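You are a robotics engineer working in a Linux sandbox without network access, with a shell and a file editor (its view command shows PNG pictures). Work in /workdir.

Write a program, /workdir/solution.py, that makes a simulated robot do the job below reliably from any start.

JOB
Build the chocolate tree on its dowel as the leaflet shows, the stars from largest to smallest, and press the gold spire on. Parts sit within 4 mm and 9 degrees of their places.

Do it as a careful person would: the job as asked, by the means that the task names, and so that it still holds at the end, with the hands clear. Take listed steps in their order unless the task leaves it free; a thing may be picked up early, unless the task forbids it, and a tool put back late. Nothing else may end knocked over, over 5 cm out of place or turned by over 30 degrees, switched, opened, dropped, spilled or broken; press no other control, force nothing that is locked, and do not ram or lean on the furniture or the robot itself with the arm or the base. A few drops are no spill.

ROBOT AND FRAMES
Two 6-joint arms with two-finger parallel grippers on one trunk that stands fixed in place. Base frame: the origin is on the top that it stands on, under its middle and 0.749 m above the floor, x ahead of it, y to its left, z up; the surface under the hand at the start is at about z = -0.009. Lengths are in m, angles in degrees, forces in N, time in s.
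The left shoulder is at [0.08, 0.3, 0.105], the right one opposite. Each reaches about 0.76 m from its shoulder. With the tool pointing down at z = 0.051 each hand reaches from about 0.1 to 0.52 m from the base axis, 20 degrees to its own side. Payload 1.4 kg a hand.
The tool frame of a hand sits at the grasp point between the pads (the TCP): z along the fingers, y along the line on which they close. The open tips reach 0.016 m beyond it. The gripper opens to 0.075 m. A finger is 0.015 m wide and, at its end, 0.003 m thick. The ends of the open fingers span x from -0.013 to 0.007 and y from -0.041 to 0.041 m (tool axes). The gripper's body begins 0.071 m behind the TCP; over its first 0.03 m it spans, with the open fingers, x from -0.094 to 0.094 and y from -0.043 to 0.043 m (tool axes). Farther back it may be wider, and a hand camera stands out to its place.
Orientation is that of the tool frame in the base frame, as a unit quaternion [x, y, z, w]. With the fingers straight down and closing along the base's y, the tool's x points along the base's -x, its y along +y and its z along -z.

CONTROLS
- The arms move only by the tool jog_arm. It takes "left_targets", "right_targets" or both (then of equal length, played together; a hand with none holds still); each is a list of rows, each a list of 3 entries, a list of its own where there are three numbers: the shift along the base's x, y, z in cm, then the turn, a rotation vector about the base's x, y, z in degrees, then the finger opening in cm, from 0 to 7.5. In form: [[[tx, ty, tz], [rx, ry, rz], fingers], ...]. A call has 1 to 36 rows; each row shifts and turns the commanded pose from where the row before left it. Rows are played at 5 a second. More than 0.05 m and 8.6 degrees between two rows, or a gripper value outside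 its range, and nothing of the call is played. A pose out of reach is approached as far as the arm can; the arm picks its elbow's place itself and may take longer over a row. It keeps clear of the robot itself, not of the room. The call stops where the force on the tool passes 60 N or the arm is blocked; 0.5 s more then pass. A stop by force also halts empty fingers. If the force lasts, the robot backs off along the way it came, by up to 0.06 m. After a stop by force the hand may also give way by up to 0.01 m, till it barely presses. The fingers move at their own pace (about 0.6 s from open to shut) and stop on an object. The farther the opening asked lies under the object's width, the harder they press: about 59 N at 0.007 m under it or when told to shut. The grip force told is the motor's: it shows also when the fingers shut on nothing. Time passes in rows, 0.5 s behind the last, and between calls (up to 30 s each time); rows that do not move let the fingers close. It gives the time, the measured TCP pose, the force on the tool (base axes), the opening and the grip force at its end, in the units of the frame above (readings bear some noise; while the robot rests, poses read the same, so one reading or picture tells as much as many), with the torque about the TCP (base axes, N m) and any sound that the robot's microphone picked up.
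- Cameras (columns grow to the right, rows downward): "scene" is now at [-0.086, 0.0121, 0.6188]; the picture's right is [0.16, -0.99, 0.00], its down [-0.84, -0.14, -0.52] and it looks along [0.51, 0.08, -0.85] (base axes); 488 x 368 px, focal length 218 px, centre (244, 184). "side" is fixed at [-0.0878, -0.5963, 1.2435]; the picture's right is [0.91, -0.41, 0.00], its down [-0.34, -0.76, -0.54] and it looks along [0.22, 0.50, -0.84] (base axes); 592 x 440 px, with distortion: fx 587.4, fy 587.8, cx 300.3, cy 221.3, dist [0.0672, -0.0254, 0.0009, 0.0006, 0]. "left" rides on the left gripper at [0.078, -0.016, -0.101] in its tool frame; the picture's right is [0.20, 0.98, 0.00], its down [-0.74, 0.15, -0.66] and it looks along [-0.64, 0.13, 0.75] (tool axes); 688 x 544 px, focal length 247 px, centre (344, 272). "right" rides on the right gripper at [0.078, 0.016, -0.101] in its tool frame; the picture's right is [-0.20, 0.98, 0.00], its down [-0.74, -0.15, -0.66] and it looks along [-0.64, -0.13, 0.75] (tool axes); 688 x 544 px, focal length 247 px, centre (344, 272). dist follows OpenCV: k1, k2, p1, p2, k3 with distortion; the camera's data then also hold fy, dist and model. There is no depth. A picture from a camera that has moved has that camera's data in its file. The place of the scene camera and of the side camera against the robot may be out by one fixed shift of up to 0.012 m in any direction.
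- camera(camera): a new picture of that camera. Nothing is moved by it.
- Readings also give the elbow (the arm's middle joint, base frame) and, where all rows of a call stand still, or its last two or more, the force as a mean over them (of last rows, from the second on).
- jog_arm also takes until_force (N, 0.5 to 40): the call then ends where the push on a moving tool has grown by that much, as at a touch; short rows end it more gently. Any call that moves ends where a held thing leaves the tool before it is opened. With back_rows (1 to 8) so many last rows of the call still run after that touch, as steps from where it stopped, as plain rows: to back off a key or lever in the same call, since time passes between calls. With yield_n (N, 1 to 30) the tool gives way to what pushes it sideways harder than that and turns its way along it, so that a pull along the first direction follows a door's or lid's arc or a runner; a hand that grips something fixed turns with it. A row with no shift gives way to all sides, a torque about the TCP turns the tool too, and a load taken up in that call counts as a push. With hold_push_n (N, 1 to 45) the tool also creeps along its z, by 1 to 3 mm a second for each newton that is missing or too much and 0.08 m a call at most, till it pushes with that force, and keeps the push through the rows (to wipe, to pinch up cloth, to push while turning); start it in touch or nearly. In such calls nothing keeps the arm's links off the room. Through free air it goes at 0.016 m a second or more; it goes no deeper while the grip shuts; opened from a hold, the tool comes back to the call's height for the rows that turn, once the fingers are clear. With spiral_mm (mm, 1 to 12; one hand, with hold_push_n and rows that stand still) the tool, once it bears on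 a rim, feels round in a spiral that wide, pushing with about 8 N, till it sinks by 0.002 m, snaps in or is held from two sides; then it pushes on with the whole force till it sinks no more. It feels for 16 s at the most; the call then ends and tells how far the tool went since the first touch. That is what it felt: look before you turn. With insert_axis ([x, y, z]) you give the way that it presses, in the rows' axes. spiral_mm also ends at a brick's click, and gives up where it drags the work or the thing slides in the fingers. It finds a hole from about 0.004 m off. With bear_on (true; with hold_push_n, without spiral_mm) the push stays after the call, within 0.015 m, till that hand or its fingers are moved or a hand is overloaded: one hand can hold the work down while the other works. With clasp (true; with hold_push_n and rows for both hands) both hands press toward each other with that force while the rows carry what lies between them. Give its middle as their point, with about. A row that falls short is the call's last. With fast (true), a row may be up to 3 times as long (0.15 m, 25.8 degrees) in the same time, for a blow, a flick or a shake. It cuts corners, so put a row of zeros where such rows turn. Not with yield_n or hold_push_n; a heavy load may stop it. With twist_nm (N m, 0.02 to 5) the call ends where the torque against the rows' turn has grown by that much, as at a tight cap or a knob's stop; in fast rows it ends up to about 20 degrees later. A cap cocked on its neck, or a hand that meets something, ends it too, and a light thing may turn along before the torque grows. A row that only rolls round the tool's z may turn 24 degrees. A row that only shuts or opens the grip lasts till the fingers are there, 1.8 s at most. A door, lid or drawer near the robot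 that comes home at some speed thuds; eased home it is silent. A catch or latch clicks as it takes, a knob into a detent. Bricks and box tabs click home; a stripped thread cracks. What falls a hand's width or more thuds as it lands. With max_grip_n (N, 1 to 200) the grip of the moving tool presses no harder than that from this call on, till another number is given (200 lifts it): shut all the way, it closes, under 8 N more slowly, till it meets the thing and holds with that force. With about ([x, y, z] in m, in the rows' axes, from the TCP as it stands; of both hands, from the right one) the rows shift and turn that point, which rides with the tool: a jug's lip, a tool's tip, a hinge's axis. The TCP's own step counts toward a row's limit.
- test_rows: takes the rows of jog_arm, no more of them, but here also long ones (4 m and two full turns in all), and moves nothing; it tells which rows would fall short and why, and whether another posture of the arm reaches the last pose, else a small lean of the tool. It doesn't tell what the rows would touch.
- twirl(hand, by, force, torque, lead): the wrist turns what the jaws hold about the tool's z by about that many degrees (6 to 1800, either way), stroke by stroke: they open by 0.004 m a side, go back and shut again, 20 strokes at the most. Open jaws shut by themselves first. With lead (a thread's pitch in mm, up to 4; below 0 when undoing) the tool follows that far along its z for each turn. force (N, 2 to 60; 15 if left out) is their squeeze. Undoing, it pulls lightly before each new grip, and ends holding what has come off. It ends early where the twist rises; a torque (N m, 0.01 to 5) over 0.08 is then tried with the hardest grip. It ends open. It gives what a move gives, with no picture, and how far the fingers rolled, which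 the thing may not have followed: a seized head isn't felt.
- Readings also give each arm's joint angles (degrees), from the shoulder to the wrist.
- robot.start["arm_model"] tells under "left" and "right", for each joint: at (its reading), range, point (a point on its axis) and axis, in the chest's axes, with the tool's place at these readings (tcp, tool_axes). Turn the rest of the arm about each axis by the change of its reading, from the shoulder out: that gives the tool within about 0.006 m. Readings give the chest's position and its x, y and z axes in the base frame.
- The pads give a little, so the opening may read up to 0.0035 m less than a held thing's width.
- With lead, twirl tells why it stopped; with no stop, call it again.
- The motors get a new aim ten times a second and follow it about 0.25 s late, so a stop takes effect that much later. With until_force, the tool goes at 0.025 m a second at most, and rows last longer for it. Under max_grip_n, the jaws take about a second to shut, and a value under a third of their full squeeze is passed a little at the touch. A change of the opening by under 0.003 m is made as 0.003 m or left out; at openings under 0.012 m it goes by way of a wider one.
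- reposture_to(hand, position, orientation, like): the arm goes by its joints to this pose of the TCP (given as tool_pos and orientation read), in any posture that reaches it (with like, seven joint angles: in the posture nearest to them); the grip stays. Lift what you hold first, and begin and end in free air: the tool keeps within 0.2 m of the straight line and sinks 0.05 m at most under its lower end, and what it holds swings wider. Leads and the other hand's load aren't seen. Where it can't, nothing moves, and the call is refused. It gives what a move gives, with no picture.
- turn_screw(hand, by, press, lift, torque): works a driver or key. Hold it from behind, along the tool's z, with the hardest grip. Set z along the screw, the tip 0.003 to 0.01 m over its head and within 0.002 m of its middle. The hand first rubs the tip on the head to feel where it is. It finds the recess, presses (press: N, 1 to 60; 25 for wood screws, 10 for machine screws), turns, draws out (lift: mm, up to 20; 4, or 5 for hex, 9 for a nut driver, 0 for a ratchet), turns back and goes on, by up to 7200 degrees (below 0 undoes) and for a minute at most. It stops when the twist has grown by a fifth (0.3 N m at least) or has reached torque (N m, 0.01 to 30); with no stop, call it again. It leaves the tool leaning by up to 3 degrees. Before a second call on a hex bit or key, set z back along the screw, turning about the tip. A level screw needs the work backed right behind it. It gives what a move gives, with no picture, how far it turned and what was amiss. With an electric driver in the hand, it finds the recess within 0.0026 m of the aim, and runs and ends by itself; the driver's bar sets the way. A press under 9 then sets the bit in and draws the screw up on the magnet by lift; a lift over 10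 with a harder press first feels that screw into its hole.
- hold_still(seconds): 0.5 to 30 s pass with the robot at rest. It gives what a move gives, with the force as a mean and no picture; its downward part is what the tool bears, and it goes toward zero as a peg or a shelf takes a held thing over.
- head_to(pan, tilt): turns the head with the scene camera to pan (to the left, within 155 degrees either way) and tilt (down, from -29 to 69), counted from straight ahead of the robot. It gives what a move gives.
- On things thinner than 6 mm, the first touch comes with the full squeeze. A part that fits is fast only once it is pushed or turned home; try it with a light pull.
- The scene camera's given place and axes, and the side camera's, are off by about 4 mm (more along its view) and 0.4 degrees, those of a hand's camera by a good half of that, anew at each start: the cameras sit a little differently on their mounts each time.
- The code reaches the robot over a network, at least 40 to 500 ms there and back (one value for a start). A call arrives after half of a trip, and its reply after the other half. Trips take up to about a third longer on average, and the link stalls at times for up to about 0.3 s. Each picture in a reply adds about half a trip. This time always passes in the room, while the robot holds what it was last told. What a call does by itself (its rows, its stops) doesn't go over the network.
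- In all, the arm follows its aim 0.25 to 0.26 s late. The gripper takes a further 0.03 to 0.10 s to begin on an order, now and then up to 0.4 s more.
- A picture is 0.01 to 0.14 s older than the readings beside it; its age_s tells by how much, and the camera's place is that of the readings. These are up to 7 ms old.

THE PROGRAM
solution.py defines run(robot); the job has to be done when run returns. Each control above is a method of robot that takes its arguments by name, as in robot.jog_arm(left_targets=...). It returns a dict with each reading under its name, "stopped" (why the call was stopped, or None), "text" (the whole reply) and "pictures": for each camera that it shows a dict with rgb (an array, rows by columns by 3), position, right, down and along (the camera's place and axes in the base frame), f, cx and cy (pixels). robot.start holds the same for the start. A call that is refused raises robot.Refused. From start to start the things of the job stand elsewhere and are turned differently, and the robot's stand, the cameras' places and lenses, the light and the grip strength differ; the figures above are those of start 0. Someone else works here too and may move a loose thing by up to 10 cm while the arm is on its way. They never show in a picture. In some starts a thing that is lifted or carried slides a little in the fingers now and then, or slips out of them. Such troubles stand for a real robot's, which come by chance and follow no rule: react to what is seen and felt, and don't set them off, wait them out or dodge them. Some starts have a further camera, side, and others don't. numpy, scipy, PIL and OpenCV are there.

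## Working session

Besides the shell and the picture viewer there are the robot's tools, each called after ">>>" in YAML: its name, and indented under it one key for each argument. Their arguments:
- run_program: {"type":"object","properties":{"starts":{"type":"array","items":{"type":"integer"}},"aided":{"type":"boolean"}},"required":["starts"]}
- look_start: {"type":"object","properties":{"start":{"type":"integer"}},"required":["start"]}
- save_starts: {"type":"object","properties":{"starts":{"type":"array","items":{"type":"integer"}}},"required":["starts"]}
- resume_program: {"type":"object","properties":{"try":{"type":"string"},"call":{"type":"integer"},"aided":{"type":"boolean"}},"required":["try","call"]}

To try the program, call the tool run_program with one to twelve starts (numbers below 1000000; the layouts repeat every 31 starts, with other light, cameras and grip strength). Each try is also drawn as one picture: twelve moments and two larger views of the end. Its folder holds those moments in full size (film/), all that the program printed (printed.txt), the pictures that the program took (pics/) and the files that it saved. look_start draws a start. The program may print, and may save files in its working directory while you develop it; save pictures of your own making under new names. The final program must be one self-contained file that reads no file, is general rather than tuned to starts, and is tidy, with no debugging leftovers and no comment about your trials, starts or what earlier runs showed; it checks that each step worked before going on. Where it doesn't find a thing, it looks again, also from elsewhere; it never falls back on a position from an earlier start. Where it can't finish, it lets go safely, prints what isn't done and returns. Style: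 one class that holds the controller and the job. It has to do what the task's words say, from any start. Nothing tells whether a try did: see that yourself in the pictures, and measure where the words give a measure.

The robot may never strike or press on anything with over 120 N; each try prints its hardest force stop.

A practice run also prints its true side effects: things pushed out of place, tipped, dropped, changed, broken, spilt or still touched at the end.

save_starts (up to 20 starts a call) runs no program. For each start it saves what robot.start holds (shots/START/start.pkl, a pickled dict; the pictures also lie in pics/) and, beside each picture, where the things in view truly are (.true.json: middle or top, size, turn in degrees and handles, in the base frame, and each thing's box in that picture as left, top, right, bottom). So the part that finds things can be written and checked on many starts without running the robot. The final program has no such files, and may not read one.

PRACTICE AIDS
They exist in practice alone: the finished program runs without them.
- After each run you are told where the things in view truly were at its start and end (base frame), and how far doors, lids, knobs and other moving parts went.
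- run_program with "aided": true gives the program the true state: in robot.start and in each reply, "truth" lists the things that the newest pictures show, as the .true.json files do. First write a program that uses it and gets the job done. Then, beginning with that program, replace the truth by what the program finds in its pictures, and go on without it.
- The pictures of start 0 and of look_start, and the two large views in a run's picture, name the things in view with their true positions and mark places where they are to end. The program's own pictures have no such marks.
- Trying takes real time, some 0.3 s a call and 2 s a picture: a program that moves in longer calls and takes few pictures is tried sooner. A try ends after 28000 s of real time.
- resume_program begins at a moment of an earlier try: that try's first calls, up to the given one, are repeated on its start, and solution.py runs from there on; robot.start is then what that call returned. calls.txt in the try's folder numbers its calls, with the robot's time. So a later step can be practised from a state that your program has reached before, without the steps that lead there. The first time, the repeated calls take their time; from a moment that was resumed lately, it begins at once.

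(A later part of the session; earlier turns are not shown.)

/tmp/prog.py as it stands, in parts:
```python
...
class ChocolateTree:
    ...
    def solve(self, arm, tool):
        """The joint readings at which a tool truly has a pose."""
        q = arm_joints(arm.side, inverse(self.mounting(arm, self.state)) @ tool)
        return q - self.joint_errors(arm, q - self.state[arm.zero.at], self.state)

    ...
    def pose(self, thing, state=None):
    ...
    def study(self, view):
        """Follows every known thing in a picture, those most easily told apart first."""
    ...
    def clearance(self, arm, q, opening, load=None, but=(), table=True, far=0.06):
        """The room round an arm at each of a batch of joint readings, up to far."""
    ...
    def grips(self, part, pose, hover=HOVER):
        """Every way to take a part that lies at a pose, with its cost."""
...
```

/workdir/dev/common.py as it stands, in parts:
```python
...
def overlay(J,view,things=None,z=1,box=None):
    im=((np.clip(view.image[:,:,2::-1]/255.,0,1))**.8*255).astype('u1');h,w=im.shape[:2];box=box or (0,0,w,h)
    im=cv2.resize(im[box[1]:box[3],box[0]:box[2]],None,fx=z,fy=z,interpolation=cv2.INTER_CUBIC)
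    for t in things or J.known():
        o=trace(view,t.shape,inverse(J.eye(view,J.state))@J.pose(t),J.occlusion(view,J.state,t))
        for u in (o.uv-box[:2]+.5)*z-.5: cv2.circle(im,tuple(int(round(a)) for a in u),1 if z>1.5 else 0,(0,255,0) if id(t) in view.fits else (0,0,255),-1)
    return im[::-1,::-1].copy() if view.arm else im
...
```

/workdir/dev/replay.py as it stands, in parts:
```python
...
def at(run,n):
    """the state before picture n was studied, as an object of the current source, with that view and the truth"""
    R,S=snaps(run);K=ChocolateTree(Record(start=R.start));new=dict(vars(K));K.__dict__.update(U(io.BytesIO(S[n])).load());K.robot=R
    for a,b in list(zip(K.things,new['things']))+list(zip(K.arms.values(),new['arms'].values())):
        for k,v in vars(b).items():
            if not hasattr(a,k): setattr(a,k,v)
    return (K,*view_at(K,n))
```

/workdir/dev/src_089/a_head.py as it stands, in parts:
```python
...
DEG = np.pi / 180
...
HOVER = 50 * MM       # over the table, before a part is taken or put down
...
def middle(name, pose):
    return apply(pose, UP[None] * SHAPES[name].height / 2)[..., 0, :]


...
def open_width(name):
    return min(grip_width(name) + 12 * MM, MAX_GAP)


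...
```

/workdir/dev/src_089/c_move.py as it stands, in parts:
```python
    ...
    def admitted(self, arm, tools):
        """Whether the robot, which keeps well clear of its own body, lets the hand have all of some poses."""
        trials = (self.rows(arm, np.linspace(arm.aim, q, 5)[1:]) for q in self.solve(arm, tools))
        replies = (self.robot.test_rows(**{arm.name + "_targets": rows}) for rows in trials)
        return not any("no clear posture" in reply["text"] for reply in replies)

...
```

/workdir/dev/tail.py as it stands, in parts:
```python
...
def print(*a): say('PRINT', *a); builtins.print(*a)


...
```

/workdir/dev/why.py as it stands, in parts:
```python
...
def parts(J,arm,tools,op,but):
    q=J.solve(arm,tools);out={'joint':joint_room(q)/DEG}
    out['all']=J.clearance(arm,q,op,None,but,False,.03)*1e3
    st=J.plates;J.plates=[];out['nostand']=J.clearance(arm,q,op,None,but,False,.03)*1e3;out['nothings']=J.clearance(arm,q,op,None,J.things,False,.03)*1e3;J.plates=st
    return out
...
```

>>> run_program:
  starts: [301,227,285,290,310,311,312,313,314,315,316,317]

```text
start 301: the program ran to its end; ended at 861 s after 505 calls; force stops 0; side effects: none; picture: runs/094_start301/film.png
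truly, at the start (base frame, m): marble tree foot middle [0.382, 0.022, 0.095], turned -174.0 degrees; chocolate trunk middle [0.252, 0.269, 0.005], turned -28.0 degrees; chocolate star middle [0.512, -0.312, -0.002], turned -172.0 degrees; white chocolate ring middle [0.28, 0.162, -0.001], turned -9.0 degrees; chocolate star middle [0.385, 0.205, -0.002], turned 72.0 degrees; white chocolate ring middle [0.273, -0.19, -0.001], turned 112.0 degrees; chocolate star middle [0.288, 0.39, -0.002], turned 157.0 degrees; white chocolate ring middle [0.346, -0.269, -0.001], turned 16.0 degrees; chocolate star middle [0.431, -0.189, -0.002], turned 174.0 degrees; white chocolate ring middle [0.108, -0.109, -0.001], turned 145.0 degrees; chocolate star middle [0.079, 0.157, -0.002], turned -82.0 degrees; white chocolate ring middle [0.478, 0.318, -0.001], turned 86.0 degrees; chocolate star middle [0.396, -0.413, -0.002], turned 55.0 degrees; gold spire middle [0.159, 0.047, 0.006], turned -143.0 degrees; chocolate tree leaflet middle [0.611, 0.385, 0.125], turned -86.0 degrees
truly, at the end (base frame, m): marble tree foot middle [0.387, 0.037, 0.095], turned -174.0 degrees; chocolate trunk middle [0.388, 0.037, 0.029], turned -67.0 degrees; chocolate star middle [0.251, -0.06, -0.002], turned -29.0 degrees; white chocolate ring middle [0.28, 0.162, -0.001], turned -9.0 degrees; chocolate star middle [0.385, 0.205, -0.002], turned 72.0 degrees; white chocolate ring middle [0.273, -0.19, -0.001], turned 112.0 degrees; chocolate star middle [0.288, 0.39, -0.002], turned 157.0 degrees; white chocolate ring middle [0.346, -0.269, -0.001], turned 16.0 degrees; chocolate star middle [0.431, -0.19, -0.002], turned 175.0 degrees; white chocolate ring middle [0.108, -0.109, -0.001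], turned 145.0 degrees; chocolate star middle [0.079, 0.157, -0.002], turned -82.0 degrees; white chocolate ring middle [0.478, 0.318, -0.001], turned 86.0 degrees; chocolate star middle [0.396, -0.413, -0.002], turned 55.0 degrees; gold spire middle [0.159, 0.047, 0.006], turned -143.0 degrees; chocolate tree leaflet middle [0.611, 0.385, 0.125], turned -86.0 degrees
Trouble: the star 1 didn't go onto the dowel.
Trouble: the right arm was stopped: a pose was out of reach.
Trouble: the star 1 slipped out of the fingers.
Trouble: the star 1 can't be found.
Trouble: the star 1 can't be found.
Trouble: the star 1 can't be found.
Trouble: the star 1 slipped out of the fingers.
Trouble: the left arm can't reach a pose.
Trouble: the left arm can't reach a pose.
Trouble: the left arm can't reach a pose.
Trouble: the left arm can't reach a pose.
Trouble: the left arm can't reach a pose.
Trouble: the star 1 isn't where it was.
Not done: these parts aren't on the tree: star 1, ring, star 2, ring, star 3, ring, star 4, ring, star 5, ring, star 6, spire
stack 1 snapped False calls 505 pics 107 clock 861.1 cpu 206

start 227: the program ran to its end; ended at 1488 s after 1147 calls; force stops 0; side effects: none; picture: runs/094_start227/film.png
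truly, at the start (base frame, m): marble tree foot middle [0.331, -0.218, 0.094], turned -97.0 degrees; chocolate trunk middle [0.42, 0.149, 0.004], turned -50.0 degrees; chocolate star middle [0.229, -0.629, -0.003], turned 15.0 degrees; white chocolate ring middle [0.144, -0.009, -0.002], turned 158.0 degrees; chocolate star middle [0.136, -0.125, -0.003], turned 146.0 degrees; white chocolate ring middle [0.35, -0.348, -0.002], turned 3.0 degrees; chocolate star middle [0.279, 0.145, -0.003], turned -87.0 degrees; white chocolate ring middle [0.274, -0.442, -0.002], turned -172.0 degrees; chocolate star middle [0.366, -0.431, -0.003], turned -18.0 degrees; white chocolate ring middle [0.484, -0.263, -0.002], turned -126.0 degrees; chocolate star middle [0.378, -0.061, -0.003], turned -152.0 degrees; white chocolate ring middle [0.531, 0.077, -0.002], turned 1.0 degrees; chocolate star middle [0.116, -0.436, -0.003], turned -90.0 degrees; gold spire middle [0.564, -0.343, 0.005], turned 105.0 degrees; chocolate tree leaflet middle [0.678, 0.019, 0.124], turned -96.0 degrees
truly, at the end (base frame, m): marble tree foot middle [0.322, -0.216, 0.094], turned -96.0 degrees; chocolate trunk middle [0.322, -0.215, 0.028], turned -88.0 degrees; chocolate star middle [0.322, -0.215, 0.047], turned 133.0 degrees; white chocolate ring middle [0.322, -0.215, 0.138], turned 88.0 degrees; chocolate star middle [0.321, -0.215, 0.073], turned 104.0 degrees; white chocolate ring middle [0.322, -0.215, 0.06], turned 3.0 degrees; chocolate star middle [0.322, -0.215, 0.099], turned -105.0 degrees; white chocolate ring middle [0.322, -0.215, 0.112], turned -122.0 degrees; chocolate star middle [0.321, -0.215, 0.125], turned 45.0 degrees; white chocolate ring middle [0.322, -0.215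, 0.086], turned -144.0 degrees; chocolate star middle [0.322, -0.216, 0.151], turned -104.0 degrees; white chocolate ring middle [0.321, -0.216, 0.164], turned -5.0 degrees; chocolate star middle [0.322, -0.216, 0.177], turned 106.0 degrees; gold spire middle [0.322, -0.216, 0.218], turned 109.0 degrees
Trouble: the star 1 drooped in the fingers.
Trouble: the star 1 didn't go onto the dowel.
Trouble: the star 1 slipped out of the fingers.
Trouble: the star 2 drooped in the fingers.
Trouble: the right arm has no clear way.
stack 13 snapped True calls 1147 pics 212 clock 1488.2 cpu 101

start 285: the program ran to its end; ended at 1231 s after 999 calls; force stops 0; side effects: none; picture: runs/094_start285/film.png
truly, at the start (base frame, m): marble tree foot middle [0.363, -0.026, 0.103], turned -80.0 degrees; chocolate trunk middle [0.211, 0.078, 0.013], turned -56.0 degrees; chocolate star middle [0.574, -0.191, 0.006], turned -9.0 degrees; white chocolate ring middle [0.134, -0.041, 0.007], turned -7.0 degrees; chocolate star middle [0.307, 0.197, 0.006], turned -90.0 degrees; white chocolate ring middle [0.184, 0.166, 0.007], turned 103.0 degrees; chocolate star middle [0.289, 0.357, 0.006], turned 39.0 degrees; white chocolate ring middle [0.239, -0.241, 0.007], turned 33.0 degrees; chocolate star middle [0.397, -0.178, 0.006], turned -157.0 degrees; white chocolate ring middle [0.472, -0.33, 0.007], turned -97.0 degrees; chocolate star middle [0.413, 0.3, 0.006], turned -82.0 degrees; white chocolate ring middle [0.568, 0.023, 0.007], turned -143.0 degrees; chocolate star middle [0.279, -0.432, 0.006], turned 162.0 degrees; gold spire middle [0.478, 0.026, 0.013], turned -72.0 degrees; chocolate tree leaflet middle [0.563, 0.322, 0.132], turned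 -85.0 degrees
truly, at the end (base frame, m): marble tree foot middle [0.364, -0.025, 0.103], turned -80.0 degrees; chocolate trunk middle [0.364, -0.025, 0.037], turned -106.0 degrees; chocolate star middle [0.364, -0.025, 0.056], turned 9.0 degrees; white chocolate ring middle [0.363, -0.025, 0.094], turned 27.0 degrees; chocolate star middle [0.364, -0.025, 0.082], turned -81.0 degrees; white chocolate ring middle [0.363, -0.025, 0.146], turned 68.0 degrees; chocolate star middle [0.364, -0.025, 0.107], turned -51.0 degrees; white chocolate ring middle [0.363, -0.025, 0.12], turned 59.0 degrees; chocolate star middle [0.364, -0.025, 0.133], turned -81.0 degrees; white chocolate ring middle [0.363, -0.025, 0.172], turned -43.0 degrees; chocolate star middle [0.363, -0.025, 0.159], turned -111.0 degrees; white chocolate ring middle [0.364, -0.026, 0.069], turned -165.0 degrees; chocolate star middle [0.363, -0.026, 0.185], turned -140.0 degrees; gold spire middle [0.364, -0.025, 0.226], turned -128.0 degrees; chocolate tree leaflet middle [0.563, 0.322, 0.132], turned -85.0 degrees
stack 13 snapped True calls 999 pics 190 clock 1231.2 cpu 79

start 290: the program ran to its end; ended at 1234 s after 867 calls; force stops 0; side effects: none; picture: runs/094_start290/film.png
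truly, at the start (base frame, m): marble tree foot middle [0.196, -0.053, 0.097], turned -94.0 degrees; chocolate trunk middle [0.464, -0.071, 0.006], turned 145.0 degrees; chocolate star middle [0.49, -0.409, -0.001], turned 5.0 degrees; white chocolate ring middle [0.276, 0.082, 0.0], turned -10.0 degrees; chocolate star middle [0.405, 0.129, -0.001], turned 27.0 degrees; white chocolate ring middle [0.293, -0.418, 0.0], turned -89.0 degrees; chocolate star middle [0.385, 0.372, -0.001], turned 3.0 degrees; white chocolate ring middle [0.505, -0.139, 0.0], turned -69.0 degrees; chocolate star middle [0.214, -0.291, -0.001], turned -101.0 degrees; white chocolate ring middle [0.327, -0.278, 0.0], turned 29.0 degrees; chocolate star middle [0.504, 0.308, -0.001], turned 130.0 degrees; white chocolate ring middle [0.166, 0.161, 0.0], turned 33.0 degrees; chocolate star middle [0.097, -0.453, -0.001], turned -135.0 degrees; gold spire middle [0.336, -0.118, 0.007], turned 97.0 degrees; chocolate tree leaflet middle [0.66, 0.16, 0.126], turned -95.0 degrees
truly, at the end (base frame, m): marble tree foot middle [0.196, -0.053, 0.097], turned -94.0 degrees; chocolate trunk middle [0.196, -0.053, 0.03], turned 88.0 degrees; chocolate star middle [0.196, -0.053, 0.049], turned 70.0 degrees; white chocolate ring middle [0.196, -0.052, 0.062], turned -5.0 degrees; chocolate star middle [0.196, -0.053, 0.075], turned -20.0 degrees; white chocolate ring middle [0.196, -0.053, 0.166], turned 1.0 degrees; chocolate star middle [0.196, -0.053, 0.101], turned -110.0 degrees; white chocolate ring middle [0.197, -0.052, 0.14], turned -10.0 degrees; chocolate star middle [0.196, -0.052, 0.127], turned 39.0 degrees; white chocolate ring middle [0.196, -0.053, 0.114], turned 89.0 degrees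; chocolate star middle [0.196, -0.053, 0.153], turned 69.0 degrees; white chocolate ring middle [0.197, -0.052, 0.088], turned -42.0 degrees; chocolate star middle [0.196, -0.053, 0.179], turned 99.0 degrees; gold spire middle [0.196, -0.053, 0.22], turned 125.0 degrees
Trouble: the trunk isn't where it was.
Trouble: the left arm has no clear way.
stack 13 snapped True calls 867 pics 168 clock 1233.9 cpu 70

start 310: the program ran to its end; ended at 1410 s after 1100 calls; force stops 0; side effects: none; picture: runs/094_start310/film.png
truly, at the start (base frame, m): marble tree foot middle [0.32, 0.118, 0.094], turned -64.0 degrees; chocolate trunk middle [0.288, -0.029, 0.004], turned -113.0 degrees; chocolate star middle [0.533, -0.142, -0.003], turned -158.0 degrees; white chocolate ring middle [0.215, -0.08, -0.002], turned 97.0 degrees; chocolate star middle [0.374, 0.404, -0.003], turned -86.0 degrees; white chocolate ring middle [0.453, 0.098, -0.002], turned 10.0 degrees; chocolate star middle [0.21, 0.465, -0.003], turned 109.0 degrees; white chocolate ring middle [0.416, -0.136, -0.002], turned 171.0 degrees; chocolate star middle [0.222, -0.166, -0.003], turned 36.0 degrees; white chocolate ring middle [0.372, -0.263, -0.002], turned 44.0 degrees; chocolate star middle [0.087, 0.161, -0.003], turned -155.0 degrees; white chocolate ring middle [0.39, 0.555, -0.002], turned -32.0 degrees; chocolate star middle [0.389, -0.344, -0.003], turned -57.0 degrees; gold spire middle [0.478, 0.167, 0.005], turned -25.0 degrees; chocolate tree leaflet middle [0.619, 0.388, 0.124], turned -86.0 degrees
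truly, at the end (base frame, m): marble tree foot middle [0.32, 0.118, 0.094], turned -64.0 degrees; chocolate trunk middle [0.32, 0.118, 0.028], turned -97.0 degrees; chocolate star middle [0.32, 0.117, 0.047], turned -88.0 degrees; white chocolate ring middle [0.321, 0.118, 0.086], turned 138.0 degrees; chocolate star middle [0.32, 0.118, 0.073], turned -119.0 degrees; white chocolate ring middle [0.32, 0.117, 0.06], turned -6.0 degrees; chocolate star middle [0.32, 0.118, 0.099], turned -29.0 degrees; white chocolate ring middle [0.32, 0.118, 0.112], turned -175.0 degrees; chocolate star middle [0.32, 0.118, 0.125], turned 121.0 degrees; white chocolate ring middle [0.32, 0.118, 0.138], turned 105.0 degrees; chocolate star middle [0.32, 0.117, 0.151], turned 152.0 degrees; white chocolate ring middle [0.32, 0.118, 0.164], turned -107.0 degrees; chocolate star middle [0.32, 0.118, 0.177], turned 4.0 degrees; gold spire middle [0.32, 0.118, 0.218], turned -130.0 degrees; chocolate tree leaflet middle [0.619, 0.388, 0.124], turned -86.0 degrees
Trouble: the star 1 slipped out of the fingers.
Trouble: the star 2 slipped out of the fingers.
stack 13 snapped True calls 1100 pics 191 clock 1410.2 cpu 84

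start 311: the program ran to its end; ended at 1544 s after 1474 calls; force stops 0; side effects: none; picture: runs/094_start311/film.png
truly, at the start (base frame, m): marble tree foot middle [0.288, -0.028, 0.095], turned 142.0 degrees; chocolate trunk middle [0.342, 0.177, 0.005], turned 67.0 degrees; chocolate star middle [0.184, -0.213, -0.002], turned -170.0 degrees; white chocolate ring middle [0.357, 0.417, -0.001], turned -143.0 degrees; chocolate star middle [0.445, 0.235, -0.002], turned -143.0 degrees; white chocolate ring middle [0.469, 0.002, -0.001], turned 42.0 degrees; chocolate star middle [0.548, 0.442, -0.002], turned -107.0 degrees; white chocolate ring middle [0.417, 0.064, -0.001], turned -44.0 degrees; chocolate star middle [0.235, 0.227, -0.002], turned -160.0 degrees; white chocolate ring middle [0.477, -0.174, -0.001], turned -168.0 degrees; chocolate star middle [0.661, 0.231, -0.002], turned 167.0 degrees; white chocolate ring middle [0.612, 0.138, -0.001], turned 148.0 degrees; chocolate star middle [0.038, 0.102, -0.002], turned -180.0 degrees; gold spire middle [0.09, -0.055, 0.006], turned 70.0 degrees; chocolate tree leaflet middle [0.76, 0.088, 0.125], turned -134.0 degrees
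truly, at the end (base frame, m): marble tree foot middle [0.289, -0.027, 0.095], turned 142.0 degrees; chocolate trunk middle [0.289, -0.028, 0.029], turned 87.0 degrees; chocolate star middle [0.289, -0.028, 0.048], turned -147.0 degrees; white chocolate ring middle [0.289, -0.027, 0.165], turned 137.0 degrees; chocolate star middle [0.289, -0.028, 0.074], turned -177.0 degrees; white chocolate ring middle [0.289, -0.027, 0.087], turned 37.0 degrees; chocolate star middle [0.289, -0.028, 0.1], turned 153.0 degrees; white chocolate ring middle [0.289, -0.027, 0.061], turned -75.0 degrees; chocolate star middle [0.289, -0.027, 0.126], turned -177.0 degrees; white chocolate ring middle [0.289, -0.027, 0.113], turned -117.0 degrees; chocolate star middle [0.289, -0.027, 0.152], turned 92.0 degrees; white chocolate ring middle [0.289, -0.028, 0.139], turned 144.0 degrees; chocolate star middle [0.289, -0.027, 0.178], turned -58.0 degrees; gold spire middle [0.09, -0.055, 0.006], turned 70.0 degrees
Trouble: things have moved round the spire.
Trouble: things have moved round the spire.
Trouble: things have moved round the spire.
Trouble: things have moved round the spire.
Trouble: things have moved round the spire.
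Trouble: things have moved round the spire.
Trouble: things have moved round the spire.
Trouble: things have moved round the spire.
Trouble: things have moved round the spire.
Trouble: things have moved round the spire.
Trouble: things have moved round the spire.
Trouble: things have moved round the spire.
Not done: these parts aren't on the tree: spire
stack 12 snapped False calls 1474 pics 184 clock 1544.3 cpu 141

start 312: the program ran to its end; ended at 1336 s after 948 calls; force stops 0; side effects: none; picture: runs/094_start312/film.png
truly, at the start (base frame, m): marble tree foot middle [0.343, 0.17, 0.098], turned -82.0 degrees; chocolate trunk middle [0.532, 0.109, 0.008], turned 160.0 degrees; chocolate star middle [0.553, -0.166, 0.001], turned 32.0 degrees; white chocolate ring middle [0.166, 0.076, 0.002], turned -118.0 degrees; chocolate star middle [0.395, 0.363, 0.001], turned 116.0 degrees; white chocolate ring middle [0.615, 0.032, 0.002], turned -136.0 degrees; chocolate star middle [0.181, 0.477, 0.001], turned 144.0 degrees; white chocolate ring middle [0.378, -0.114, 0.002], turned 166.0 degrees; chocolate star middle [0.386, -0.001, 0.001], turned -86.0 degrees; white chocolate ring middle [0.28, 0.034, 0.002], turned -115.0 degrees; chocolate star middle [0.445, 0.539, 0.001], turned -170.0 degrees; white chocolate ring middle [0.202, 0.197, 0.002], turned -179.0 degrees; chocolate star middle [0.284, -0.276, 0.001], turned 164.0 degrees; gold spire middle [0.468, 0.103, 0.008], turned -83.0 degrees; chocolate tree leaflet middle [0.626, 0.412, 0.127], turned -88.0 degrees
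truly, at the end (base frame, m): marble tree foot middle [0.342, 0.169, 0.098], turned -82.0 degrees; chocolate trunk middle [0.342, 0.168, 0.032], turned 109.0 degrees; chocolate star middle [0.342, 0.169, 0.051], turned 89.0 degrees; white chocolate ring middle [0.342, 0.169, 0.115], turned -63.0 degrees; chocolate star middle [0.342, 0.168, 0.076], turned 58.0 degrees; white chocolate ring middle [0.342, 0.169, 0.167], turned -111.0 degrees; chocolate star middle [0.342, 0.168, 0.102], turned 28.0 degrees; white chocolate ring middle [0.342, 0.169, 0.141], turned -154.0 degrees; chocolate star middle [0.342, 0.169, 0.128], turned -121.0 degrees; white chocolate ring middle [0.342, 0.169, 0.089], turned -75.0 degrees; chocolate star middle [0.341, 0.169, 0.154], turned 148.0 degrees; white chocolate ring middle [0.342, 0.169, 0.064], turned -165.0 degrees; chocolate star middle [0.342, 0.168, 0.18], turned 176.0 degrees; gold spire middle [0.342, 0.169, 0.221], turned 168.0 degrees; chocolate tree leaflet middle [0.626, 0.412, 0.127], turned -88.0 degrees
Trouble: the star 1 isn't where it was.
stack 13 snapped True calls 948 pics 173 clock 1335.8 cpu 66

start 313: the program ran to its end; ended at 1357 s after 970 calls; force stops 0; side effects: none; picture: runs/094_start313/film.png
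truly, at the start (base frame, m): marble tree foot middle [0.339, -0.125, 0.095], turned -92.0 degrees; chocolate trunk middle [0.121, -0.177, 0.004], turned 58.0 degrees; chocolate star middle [0.473, -0.478, -0.003], turned -101.0 degrees; white chocolate ring middle [0.218, 0.24, -0.002], turned 20.0 degrees; chocolate star middle [0.254, 0.077, -0.003], turned 91.0 degrees; white chocolate ring middle [0.488, -0.138, -0.002], turned 82.0 degrees; chocolate star middle [0.378, 0.094, -0.003], turned 2.0 degrees; white chocolate ring middle [0.351, -0.335, -0.002], turned 93.0 degrees; chocolate star middle [0.231, -0.388, -0.003], turned -122.0 degrees; white chocolate ring middle [0.239, -0.239, -0.002], turned -73.0 degrees; chocolate star middle [0.405, 0.284, -0.003], turned 92.0 degrees; white chocolate ring middle [0.591, -0.202, -0.002], turned 39.0 degrees; chocolate star middle [0.447, -0.293, -0.003], turned -63.0 degrees; gold spire middle [0.233, -0.087, 0.005], turned -127.0 degrees; chocolate tree leaflet middle [0.664, 0.119, 0.124], turned -92.0 degrees
truly, at the end (base frame, m): marble tree foot middle [0.338, -0.125, 0.095], turned -92.0 degrees; chocolate trunk middle [0.338, -0.125, 0.028], turned 118.0 degrees; chocolate star middle [0.338, -0.125, 0.047], turned -61.0 degrees; white chocolate ring middle [0.339, -0.125, 0.164], turned -24.0 degrees; chocolate star middle [0.338, -0.125, 0.073], turned 89.0 degrees; white chocolate ring middle [0.338, -0.124, 0.06], turned 93.0 degrees; chocolate star middle [0.339, -0.124, 0.099], turned 0.0 degrees; white chocolate ring middle [0.339, -0.125, 0.112], turned 135.0 degrees; chocolate star middle [0.339, -0.125, 0.125], turned 30.0 degrees; white chocolate ring middle [0.338, -0.124, 0.086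], turned -75.0 degrees; chocolate star middle [0.338, -0.125, 0.151], turned 59.0 degrees; white chocolate ring middle [0.338, -0.125, 0.138], turned 74.0 degrees; chocolate star middle [0.339, -0.124, 0.177], turned -31.0 degrees; gold spire middle [0.338, -0.125, 0.218], turned 180.0 degrees
stack 13 snapped True calls 970 pics 185 clock 1356.7 cpu 67

start 314: the program ran to its end; ended at 1316 s after 969 calls; force stops 0; side effects: none; picture: runs/094_start314/film.png
truly, at the start (base frame, m): marble tree foot middle [0.315, -0.068, 0.099], turned 97.0 degrees; chocolate trunk middle [0.459, -0.16, 0.009], turned 59.0 degrees; chocolate star middle [0.271, -0.459, 0.002], turned 85.0 degrees; white chocolate ring middle [0.255, -0.195, 0.003], turned -89.0 degrees; chocolate star middle [0.216, 0.125, 0.002], turned -11.0 degrees; white chocolate ring middle [0.19, 0.007, 0.003], turned -112.0 degrees; chocolate star middle [0.296, 0.314, 0.002], turned 85.0 degrees; white chocolate ring middle [0.126, -0.423, 0.003], turned -148.0 degrees; chocolate star middle [0.437, -0.26, 0.002], turned -32.0 degrees; white chocolate ring middle [0.313, -0.341, 0.003], turned 72.0 degrees; chocolate star middle [0.403, 0.201, 0.002], turned -50.0 degrees; white chocolate ring middle [0.394, 0.113, 0.003], turned 24.0 degrees; chocolate star middle [0.051, -0.162, 0.002], turned 38.0 degrees; gold spire middle [0.159, -0.144, 0.01], turned -177.0 degrees; chocolate tree leaflet middle [0.597, 0.132, 0.129], turned -96.0 degrees
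truly, at the end (base frame, m): marble tree foot middle [0.386, -0.07, 0.099], turned 97.0 degrees; chocolate trunk middle [0.386, -0.07, 0.033], turned 53.0 degrees; chocolate star middle [0.386, -0.07, 0.052], turned -170.0 degrees; chocolate star middle [0.386, -0.07, 0.078], turned -80.0 degrees; white chocolate ring middle [0.386, -0.071, 0.117], turned -152.0 degrees; chocolate star middle [0.386, -0.07, 0.104], turned 66.0 degrees; white chocolate ring middle [0.386, -0.07, 0.169], turned 15.0 degrees; chocolate star middle [0.386, -0.07, 0.13], turned -23.0 degrees; white chocolate ring middle [0.385, -0.07, 0.143], turned 126.0 degrees; chocolate star middle [0.386, -0.07, 0.156], turned -52.0 degrees; white chocolate ring middle [0.386, -0.07, 0.091], turned 19.0 degrees; chocolate star middle [0.386, -0.07, 0.182], turned 99.0 degrees; gold spire middle [0.386, -0.07, 0.223], turned -141.0 degrees
stack 13 snapped True calls 969 pics 178 clock 1316.2 cpu 63

start 315: the program ran to its end; ended at 1142 s after 1028 calls; force stops 0; side effects: none; picture: runs/094_start315/film.png
truly, at the start (base frame, m): marble tree foot middle [0.289, -0.058, 0.095], turned -90.0 degrees; chocolate trunk middle [0.184, 0.175, 0.005], turned 6.0 degrees; chocolate star middle [0.393, -0.367, -0.002], turned 27.0 degrees; white chocolate ring middle [0.341, 0.182, -0.001], turned -24.0 degrees; chocolate star middle [0.382, 0.087, -0.002], turned -4.0 degrees; white chocolate ring middle [0.434, -0.056, -0.001], turned -169.0 degrees; chocolate star middle [0.247, 0.318, -0.002], turned -166.0 degrees; white chocolate ring middle [0.41, -0.13, -0.001], turned 31.0 degrees; chocolate star middle [0.302, -0.214, -0.002], turned -96.0 degrees; white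 chocolate ring middle [0.487, -0.152, -0.001], turned -73.0 degrees; chocolate star middle [0.374, 0.268, -0.002], turned -172.0 degrees; white chocolate ring middle [0.264, 0.194, -0.001], turned 145.0 degrees; chocolate star middle [0.376, -0.531, -0.002], turned -17.0 degrees; gold spire middle [0.154, -0.227, 0.006], turned 40.0 degrees; chocolate tree leaflet middle [0.611, 0.209, 0.125], turned -92.0 degrees
truly, at the end (base frame, m): marble tree foot middle [0.289, -0.055, 0.095], turned -90.0 degrees; chocolate trunk middle [0.29, -0.054, 0.029], turned -19.0 degrees; chocolate star middle [0.289, -0.054, 0.048], turned 79.0 degrees; white chocolate ring middle [0.289, -0.054, 0.113], turned -31.0 degrees; chocolate star middle [0.289, -0.055, 0.074], turned 48.0 degrees; white chocolate ring middle [0.289, -0.054, 0.087], turned -166.0 degrees; chocolate star middle [0.289, -0.054, 0.1], turned 139.0 degrees; white chocolate ring middle [0.289, -0.055, 0.061], turned 35.0 degrees; chocolate star middle [0.289, -0.054, 0.126], turned -62.0 degrees; white chocolate ring middle [0.29, -0.054, 0.165], turned -19.0 degrees; chocolate star middle [0.289, -0.054, 0.152], turned 128.0 degrees; white chocolate ring middle [0.289, -0.054, 0.139], turned 132.0 degrees; chocolate star middle [0.29, -0.055, 0.178], turned 66.0 degrees; gold spire middle [0.289, -0.055, 0.219], turned 130.0 degrees; chocolate tree leaflet middle [0.611, 0.209, 0.125], turned -92.0 degrees
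Trouble: the ring isn't where it was.
stack 13 snapped True calls 1028 pics 183 clock 1142.3 cpu 74

start 316: the program ran to its end; ended at 1109 s after 1001 calls; force stops 0; side effects: none; picture: runs/094_start316/film.png
truly, at the start (base frame, m): marble tree foot middle [0.363, -0.026, 0.103], turned -80.0 degrees; chocolate trunk middle [0.211, 0.078, 0.013], turned -56.0 degrees; chocolate star middle [0.574, -0.191, 0.006], turned -9.0 degrees; white chocolate ring middle [0.134, -0.041, 0.007], turned -7.0 degrees; chocolate star middle [0.307, 0.197, 0.006], turned -90.0 degrees; white chocolate ring middle [0.184, 0.166, 0.007], turned 103.0 degrees; chocolate star middle [0.289, 0.357, 0.006], turned 39.0 degrees; white chocolate ring middle [0.239, -0.241, 0.007], turned 33.0 degrees; chocolate star middle [0.397, -0.178, 0.006], turned -157.0 degrees; white chocolate ring middle [0.472, -0.33, 0.007], turned -97.0 degrees; chocolate star middle [0.413, 0.3, 0.006], turned -82.0 degrees; white chocolate ring middle [0.568, 0.023, 0.007], turned -143.0 degrees; chocolate star middle [0.279, -0.432, 0.006], turned 162.0 degrees; gold spire middle [0.478, 0.026, 0.013], turned -72.0 degrees; chocolate tree leaflet middle [0.563, 0.322, 0.132], turned -85.0 degrees
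truly, at the end (base frame, m): marble tree foot middle [0.362, -0.026, 0.103], turned -80.0 degrees; chocolate trunk middle [0.362, -0.026, 0.037], turned -106.0 degrees; chocolate star middle [0.362, -0.026, 0.056], turned 10.0 degrees; chocolate star middle [0.361, -0.026, 0.082], turned -80.0 degrees; white chocolate ring middle [0.362, -0.026, 0.147], turned 68.0 degrees; chocolate star middle [0.362, -0.026, 0.108], turned -50.0 degrees; white chocolate ring middle [0.362, -0.027, 0.121], turned 58.0 degrees; chocolate star middle [0.362, -0.026, 0.134], turned -80.0 degrees; white chocolate ring middle [0.362, -0.027, 0.172], turned -28.0 degrees; chocolate star middle [0.361, -0.026, 0.159], turned -110.0 degrees; white chocolate ring middle [0.362, -0.026, 0.069], turned -154.0 degrees; chocolate star middle [0.361, -0.026, 0.185], turned -140.0 degrees; gold spire middle [0.362, -0.026, 0.226], turned -102.0 degrees; chocolate tree leaflet middle [0.563, 0.322, 0.132], turned -85.0 degrees
Trouble: the ring didn't go onto the dowel.
stack 13 snapped True calls 1001 pics 186 clock 1109.0 cpu 83

start 317: the program ran to its end; ended at 1229 s after 1080 calls; force stops 0; side effects: none; picture: runs/094_start317/film.png
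truly, at the start (base frame, m): marble tree foot middle [0.41, 0.102, 0.097], turned -166.0 degrees; chocolate trunk middle [0.272, 0.278, 0.007], turned 114.0 degrees; chocolate star middle [0.241, -0.266, 0.0], turned -13.0 degrees; white chocolate ring middle [0.426, 0.369, 0.001], turned 114.0 degrees; chocolate star middle [0.555, 0.243, 0.0], turned -149.0 degrees; white chocolate ring middle [0.184, 0.155, 0.001], turned 78.0 degrees; chocolate star middle [0.396, 0.478, 0.0], turned -50.0 degrees; white chocolate ring middle [0.473, -0.132, 0.001], turned -122.0 degrees; chocolate star middle [0.267, -0.02, 0.0], turned -168.0 degrees; white chocolate ring middle [0.438, -0.081, 0.001], turned 25.0 degrees; chocolate star middle [0.628, 0.383, 0.0], turned 140.0 degrees; white chocolate ring middle [0.607, 0.112, 0.001], turned 63.0 degrees; chocolate star middle [0.12, -0.145, 0.0], turned 58.0 degrees; gold spire middle [0.508, -0.039, 0.008], turned 69.0 degrees; chocolate tree leaflet middle [0.789, 0.092, 0.127], turned -136.0 degrees
truly, at the end (base frame, m): marble tree foot middle [0.411, 0.102, 0.097], turned -166.0 degrees; chocolate trunk middle [0.41, 0.103, 0.031], turned 78.0 degrees; chocolate star middle [0.411, 0.102, 0.05], turned 1.0 degrees; white chocolate ring middle [0.41, 0.102, 0.167], turned 69.0 degrees; chocolate star middle [0.411, 0.102, 0.076], turned 151.0 degrees; white chocolate ring middle [0.41, 0.103, 0.115], turned 153.0 degrees; chocolate star middle [0.411, 0.102, 0.102], turned -119.0 degrees; chocolate star middle [0.411, 0.103, 0.128], turned -149.0 degrees; white chocolate ring middle [0.411, 0.102, 0.063], turned 44.0 degrees; chocolate star middle [0.41, 0.102, 0.154], turned 120.0 degrees; white chocolate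 ring middle [0.41, 0.102, 0.089], turned 75.0 degrees; chocolate star middle [0.41, 0.102, 0.18], turned 90.0 degrees; gold spire middle [0.411, 0.102, 0.221], turned 138.0 degrees
Trouble: the star 1 isn't where it was.
Trouble: the star 6 slipped out of the fingers.
stack 13 snapped True calls 1080 pics 181 clock 1228.9 cpu 74
```

```bash
cd /workdir/dev; cat tail.py | head -120; grep -n "" ../runs/094_start311/dev.txt | tail -42 | cut -c1-200 | head -24
```

```text
# ======================================================== development only
import pickle as _pk, traceback as _tb, time as _time
np.set_printoptions(precision=1, suppress=True, linewidth=200)


class Spy:
    def __init__(s, r):
        s.r, s.start, s.Refused, s.log, s.truth = r, r.start, getattr(r, 'Refused', Exception), [], r.start.get('truth')
        s.n = 0

    def __getattr__(s, name):
        def call(**k):
            s.n += 1
            try:
                r = getattr(s.r, name)(**k)
            except s.Refused as e:
                s.log.append((name, k, {'refused': str(e)})); raise
            s.log.append((name, k, {**r, 'pictures': {c: {a: b for a, b in p.items() if a != 'rgb'} for c, p in r.get('pictures', {}).items()}}))
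            if name == 'camera': s.truth = r.get('truth')
            t = r['text']
            if r.get('stopped') or 'heard' in t: say('   !', s.n, r.get('stopped'), [l for l in t.split('\n') if 'heard' in l])
            return r
        return call


_LOG = []
def say(*a): _LOG.append(' '.join(map(str, a)))


def _tname(t):
    n = t['name']
    return 'star %d' % (1 + int(np.argmin([abs(s[0] * 2e-3 - t['size'][0]) for s in STARS.values()]))) if 'star' in n else n.split()[-1]


import io as _io, zlib as _zl
_SNAP = {}
class _P(_pk.Pickler):
    def persistent_id(s, o): return next((n for n, v in SHAPES.items() if v is o), None) if type(o) is Record else None


class Dev(ChocolateTree):
    def view_of(s, picture, arm):
        b = _io.BytesIO(); _P(b).dump({k: v for k, v in vars(s).items() if k not in ('robot', 'reply', 'spots', 'prospect', 'stand', 'plates') and not callable(v)}); _SNAP[s.robot.n] = b.getvalue()
        return super().view_of(picture, arm)

    def tr(s, th):
        c = middle(th.name, s.pose(th)); C = [t for t in s.robot.truth or [] if _tname(t) == th.name]
        return min(C, key=lambda t: norm(c - t['centre'])) if C else None

    def look(s, arm):
        v = super().look(arm); who = sys._getframe(1).f_code.co_name
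        k = 1
        while who in ('confirm_tree', '<listcomp>'): k += 1; who = sys._getframe(k).f_code.co_name
        o = ['  look', s.robot.n, arm.name[0], who, 'fits', len(v.fits), 'known', len(s.known())]
        for th in [a.load for a in s.arms.values() if a.load] + [s.foot] * (who in ('thread', 'leave_on_dowel', 'press') or any(a.load for a in s.arms.values())) + s.stack[-1:] * (who in ('leave_on_dowel', 'press')) + [t for t in [s.target] if t and t.holder is s.table]:
            f = v.fits.get(id(th)); o += ['|', th.name, 'q%.2f n%d' % (f.quality, len(f.outline.uv)) if f else 'MISS']
            t = s.tr(th)
            if t: o += [(middle(th.name, s.pose(th)) - t['centre']) * 1e3, 'tilt%d' % t['tilt']] + (['yaw%.0f' % wrap(yaw_of(s.pose(th)) / DEG - t['yaw'], 60)] if th.name in STARS else [])
        for a in s.arms.values():
            if a.load and who in ('set_on', 'slide_on', 'entered'):
                o += ['| off', s.offset(a.load) * 1e3]; t, f = s.tr(a.load), s.tr(s.foot)
                if t and f: o += ['true', (np.subtract(t['centre'], f['centre']) - UP * (a.load.shape.height / 2 + .103)) * 1e3]
        say(*o); return v
    target = None

    def plan(s, part):
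        s.target = part; w = super().plan(part)
        if w is None: return say('PRINT nudge', s.robot.n, part.name)
        say('PLAN', s.robot.n, 't%.0f' % s.reply['clock'], part.name, w.arm.name, 'h%.0f a%.0f cost %.1f' % (w.heading / DEG, w.tilt / DEG, w.cost), 'relay' * len(w.spots), s.pose(part)[:2, 3] * 100); return w

    def grasp(s, arm, part):
        r = super().grasp(arm, part); say('  grasp', s.robot.n, r, '%.1f' % (arm.gap * 1e3), s.reply[arm.name + '_gripper_force']); return r

    def tighten(s, arm, part):
        super().tighten(arm, part); say("  tight", s.robot.n, "%.1f" % (arm.gap * 1e3), s.reply[arm.name + "_gripper_force"], s.firmness)

    def glance(s, th):
        p = s.held_pose(th)[:2, 3]; r = super().glance(th); say('  glance', s.robot.n, th.name, r, (s.held_pose(th)[:2, 3] - p) * 1e3); return r

    def forget(s, th): say('  FORGET', s.robot.n, th.name); super().forget(th)

    def drive(s, arm, aims, **k):
        try: super().drive(arm, aims, **k)
        finally:
            if sys._getframe(1).f_code.co_name == 'press': say('  press', s.robot.n, s.reply[arm.name + '_contact_force'], s.tool(arm)[:3, 3] * 1e3, (arm.aim - arm.q) / DEG, '%.1f' % (arm.gap * 1e3))


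import sys, builtins
def print(*a): say('PRINT', *a); builtins.print(*a)


def run(robot):
    spy = Spy(robot); t0 = _time.process_time()
    try:
        J = Dev(spy); J.run()
    except Exception:
        say(_tb.format_exc()); builtins.print(_tb.format_exc()[-700:])
    finally:
        builtins.print('stack', len(J.stack), 'snapped', J.snapped, 'calls', spy.n, 'pics', sum(l[0] == 'camera' for l in spy.log), 'clock', J.reply['clock'], 'cpu %.0f' % (_time.process_time() - t0))
        _pk.dump((spy.start, spy.log), open('log.pkl', 'wb')); _pk.dump(_SNAP, open('snap.pkl', 'wb')); open('dev.txt', 'w').write('\n'.join(_LOG) + '\n')
198:  look 906 l set_on fits 8 known 15 | star 6 q0.94 n89 | foot q0.84 n67 | off [-0.4 -0.5  3.5]
199:  look 907 r set_on fits 8 known 15 | star 6 q0.61 n80 | foot q0.85 n37 | off [-0.5 -0.4  3.6]
200:  look 914 l entered fits 8 known 15 | star 6 q0.94 n89 | foot q0.85 n64 | off [ 0.7  0.5 -6.7]
201:  look 915 r entered fits 8 known 15 | star 6 q0.72 n82 | foot q0.85 n27 | off [ 0.4  0.6 -6.6]
202:  look 922 l leave_on_dowel fits 7 known 15 | foot q0.84 n103 | star 6 q0.85 n113
203:PLAN 968 t1202 spire right h34 a-15 cost 12.4 relay [ 8.6 -2.3]
204:  look 971 r confirm fits 2 known 15 | spire q0.80 n90
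205:PRINT Trouble: things have moved round the spire.
206:PLAN 1012 t1228 spire right h34 a-10 cost 12.2 relay [ 8.6 -2.3]
207:  look 1015 r confirm fits 2 known 15 | spire q0.66 n85
208:PRINT Trouble: things have moved round the spire.
209:PLAN 1056 t1254 spire right h34 a-10 cost 12.2 relay [ 8.6 -2.3]
210:  look 1059 r confirm fits 2 known 15 | spire q0.71 n85
211:PRINT Trouble: things have moved round the spire.
212:PLAN 1100 t1281 spire right h34 a-10 cost 12.2 relay [ 8.6 -2.3]
213:  look 1103 r confirm fits 1 known 15 | spire q0.76 n90
214:PRINT Trouble: things have moved round the spire.
215:PLAN 1145 t1310 spire right h34 a-10 cost 12.2 relay [ 8.6 -2.3]
216:  look 1149 r confirm fits 2 known 15 | spire q0.79 n84
217:PRINT Trouble: things have moved round the spire.
218:PLAN 1192 t1342 spire right h34 a-10 cost 12.2 relay [ 8.6 -2.3]
219:  look 1195 r confirm fits 2 known 15 | spire q0.77 n86
220:PRINT Trouble: things have moved round the spire.
221:PLAN 1237 t1370 spire right h34 a-10 cost 12.2 relay [ 8.6 -2.3]
```

```bash
cd /workdir/dev; grep -v "survey" ../runs/094_start301/dev.txt | sed -n 12,110p | cut -c1-200
```

```text
  grasp 72 True 37.0 12.0
  look 77 r <genexpr> fits 5 known 15 | trunk q0.95 n61 | foot MISS
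  look 80 r set_on fits 5 known 15 | trunk q0.84 n99 | foot q0.95 n174 | off [-0.9  1.7 23.8]
  look 83 r <genexpr> fits 5 known 15 | trunk q0.96 n99 | foot q0.97 n180
  look 90 r set_on fits 5 known 15 | trunk q0.95 n99 | foot q0.97 n233 | off [ 0.4 -1.4  3.4]
  look 91 l set_on fits 6 known 15 | trunk q0.82 n43 | foot q0.91 n236 | off [ 1.2 -0.8  3.1]
  look 94 r set_on fits 5 known 15 | trunk q0.92 n98 | foot q0.96 n232 | off [0.1 0.5 4.1]
  look 95 l set_on fits 6 known 15 | trunk q0.89 n43 | foot q0.91 n235 | off [0.  0.4 4. ]
  look 97 r entered fits 5 known 15 | trunk q0.95 n98 | foot q0.96 n245 | off [-0.5 -0.2 -6.3]
  look 98 l entered fits 6 known 15 | trunk q0.82 n39 | foot q0.90 n222 | off [-0.4 -0.1 -6.5]
  look 107 r leave_on_dowel fits 7 known 15 | foot q0.91 n312 | trunk q0.79 n66
PLAN 115 t146 star 1 right h336 a35 cost 0.1  [ 49.1 -32.3]
  look 118 r confirm fits 3 known 15 | star 1 q0.89 n345
  look 121 r confirm fits 4 known 15 | star 1 q0.87 n280
  grasp 130 True 68.4 10.5
  tight 143 65.9 17.7 18.943667570698533
  look 148 r <genexpr> fits 3 known 15 | star 1 q0.76 n211 | foot MISS
  look 151 r set_on fits 7 known 15 | star 1 MISS | foot q0.93 n251 | off [-2.6 -3.8 19.5]
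  look 154 r <genexpr> fits 7 known 15 | star 1 MISS | foot q0.93 n251
  look 155 l <genexpr> fits 5 known 15 | star 1 q0.68 n196 | foot q0.94 n143
PRINT Trouble: the star 1 didn't go onto the dowel.
  look 160 r put_down fits 9 known 15 | star 1 q0.60 n212 | foot q0.81 n269
PRINT Trouble: the right arm was stopped: a pose was out of reach.
   ! 170 stopped in row 1 (right hand): the held thing left the tool; the commanded pose is now the measured one []
  FORGET 170 star 1
PRINT Trouble: the star 1 slipped out of the fingers.
  FORGET 225 ring
  FORGET 225 star 2
  FORGET 225 ring
  FORGET 225 star 3
  FORGET 225 ring
  FORGET 225 star 4
  FORGET 225 ring
  FORGET 225 star 5
  FORGET 225 ring
  FORGET 225 star 6
  FORGET 225 spire
PRINT Trouble: the star 1 can't be found.
  FORGET 283 ring
  FORGET 283 star 2
  FORGET 283 ring
  FORGET 283 star 3
  FORGET 283 ring
  FORGET 283 star 4
  FORGET 283 ring
  FORGET 283 star 5
  FORGET 283 ring
  FORGET 283 star 6
  FORGET 283 spire
PRINT Trouble: the star 1 can't be found.
  FORGET 341 ring
  FORGET 341 star 2
  FORGET 341 ring
  FORGET 341 star 3
  FORGET 341 ring
  FORGET 341 star 4
  FORGET 341 ring
  FORGET 341 star 5
  FORGET 341 ring
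  FORGET 341 star 6
  FORGET 341 spire
PRINT Trouble: the star 1 can't be found.
PLAN 361 t646 star 1 right h108 a50 cost 0.9  [19.7 -6.3]
  look 364 r confirm fits 8 known 14 | star 1 q0.64 n346
  look 368 r confirm fits 7 known 14 | star 1 q0.61 n290
  grasp 378 True 66.6 6.6
  tight 388 65.9 14.8 18.943667570698533
  look 393 r <genexpr> fits 6 known 14 | star 1 MISS | foot q0.80 n238
   ! 396 stopped in row 16 (right hand): the held thing left the tool; the commanded pose is now the measured one ['heard: thud']
  FORGET 396 star 1
PRINT Trouble: the star 1 slipped out of the fingers.
PLAN 450 t796 star 1 left h339 a50 cost 0.8  [ 36.9 -13.7]
  look 453 l confirm fits 6 known 15 | star 1 q0.83 n349
  look 458 l confirm fits 6 known 15 | star 1 q0.80 n277
  grasp 468 True 66.6 4.9
  tight 478 65.5 15.6 18.943667570698533
  look 483 l <genexpr> fits 6 known 15 | star 1 MISS | foot q0.83 n270
PRINT Trouble: the left arm can't reach a pose.
PRINT Trouble: the left arm can't reach a pose.
PRINT Trouble: the left arm can't reach a pose.
PRINT Trouble: the left arm can't reach a pose.
PRINT Trouble: the left arm can't reach a pose.
  look 486 l put_down fits 3 known 15 | star 1 MISS | foot q0.74 n32
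  look 497 l confirm fits 7 known 15 | star 1 MISS
  look 500 l inspect fits 7 known 15 | star 1 MISS
  look 503 l inspect fits 6 known 15 | star 1 MISS
PRINT Trouble: the star 1 isn't where it was.
PRINT Not done: these parts aren't on the tree: star 1, ring, star 2, ring, star 3, ring, star 4, ring, star 5, ring, star 6, spire
```

```bash
cd /workdir/dev; cat > /tmp/v.py <<'EOF'
import sys,re;sys.path.insert(0,'/workdir/dev')
from replay import *
K,v,tr=at('094_start311',1015);s=K.parts[-1];K.study(v)
cv2.imwrite('/workdir/v/a1.png',overlay(K,v,z=1.6))
print(K.pose(s),middle('spire',K.pose(s)))
W=sorted(K.grips(s,K.pose(s))+K.grips(s,K.pose(s),0.6*HOVER),key=lambda w:w.cost)
for w in W[:50]:
    q=K.solve(w.arm,w.tool)[None]
    print(w.arm.name,'h%.0f t%.0f skew%.2f open%.0f cost%.1f hov%.0f'%(w.heading/DEG,w.tilt/DEG,w.skew,w.opening*1e3,w.cost,w.hover*1e3),'room %.1f %.1f'%(K.clearance(w.arm,q,w.opening,None,[s],False)[0]*1e3,K.clearance(w.arm,q,open_width('spire'),None,[s],False)[0]*1e3))
print(len(W))
L=K.robot.L
for i in range(971,1013):
    if L[i][0]=='test_rows': print(i+1,L[i][2]['text'][:150].replace('\n',' '))
EOF
python /tmp/v.py | head -100; grep -n -A14 "^def grip_headings\|^def grip_pose\|^def open_width" ../src/a_head.py
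```

```text
[[-0.013  0.924 -0.383  0.086]
 [-0.032 -0.383 -0.923 -0.023]
 [-0.999  0.     0.035  0.007]
 [ 0.     0.     0.     1.   ]] [ 0.073 -0.054  0.008]
right h34 t-10 skew0.56 open47 cost8.9 hov50 room -0.9 2.2
right h34 t-10 skew0.56 open47 cost8.9 hov30 room -0.9 2.2
right h34 t-15 skew0.56 open47 cost9.0 hov50 room -1.0 2.0
right h34 t-15 skew0.56 open47 cost9.0 hov30 room -1.0 2.0
right h22 t-10 skew0.71 open50 cost9.8 hov50 room 2.5 5.2
right h22 t-10 skew0.71 open50 cost9.8 hov30 room 2.5 5.2
right h22 t-15 skew0.71 open50 cost9.9 hov50 room 2.3 5.0
right h22 t-15 skew0.71 open50 cost9.9 hov30 room 2.3 5.0
right h22 t-20 skew0.71 open50 cost10.7 hov50 room 2.2 2.5
right h22 t-20 skew0.71 open50 cost10.7 hov30 room 2.2 2.5
10
972 every row is in reach
975 every row is in reach
976 every row is in reach
977 every row is in reach
978 every row is in reach
979 every row is in reach
980 every row is in reach
981 every row is in reach
982 every row is in reach
983 every row is in reach
984 every row is in reach
985 every row is in reach
986 every row is in reach
988 every row is in reach
989 every row is in reach
990 every row is in reach
991 every row is in reach
992 every row is in reach
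993 every row is in reach
994 every row is in reach
995 every row is in reach
996 every row is in reach
997 every row is in reach
998 every row is in reach
999 every row is in reach
1001 every row is in reach
1002 every row is in reach
1003 every row is in reach
1004 every row is in reach
1005 every row is in reach
1006 every row is in reach
1007 every row is in reach
1008 every row is in reach
1009 every row is in reach
1010 every row is in reach
1011 every row is in reach
1012 every row is in reach
1013 every row is in reach
585:def open_width(name):
586-    return min(grip_width(name) + 12 * MM, MAX_GAP)
587-
588-
589:def grip_headings(name, pose):
590-    if name in STARS:
591-        return yaw_of(pose) + np.arange(30, 360, 60) * DEG
592-    if on_side(pose):
593-        skews = np.linspace(-45, 45, 9) if name == "spire" else [-12, 0, 12]
594-        return yaw_of(pose) + np.add.outer([0, 180], skews).ravel() * DEG
595-    return np.arange(0, 360, 15) * DEG
596-
597-
598:def grip_pose(name, pose, floor, heading, tilt):
599-    """The tool pose that takes a thing with the fingertips just above the floor it lies on."""
600-    centre, lead = pose[:3, 3], PADS[2] * np.sin(tilt) - PADS[0] * np.cos(tilt)
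601-    if name in STARS:
602-        reach = (0.866 * STARS[name][0] - 0.7) * MM
603-        heading = heading + wrap(yaw_of(pose) + 30 * DEG - heading, 60 * DEG)
604-        slope = bearing(heading) @ pose[:3, 2]
605-        centre, lead, floor = middle(name, pose), lead + reach * np.sqrt(1 - slope ** 2), floor + reach * slope
606-    elif on_side(pose):
607-        skew = wrap(yaw_of(pose) - heading, np.pi)
608-        heading = heading + skew * (abs(skew) < 8 * DEG)
609-        if name == "spire":
610-            centre = centre + 10 * MM * pose[:3, 2]
611-        else:
612-            centre, floor = middle(name, pose), floor + SHAPES[name].radius - 9 * MM
```

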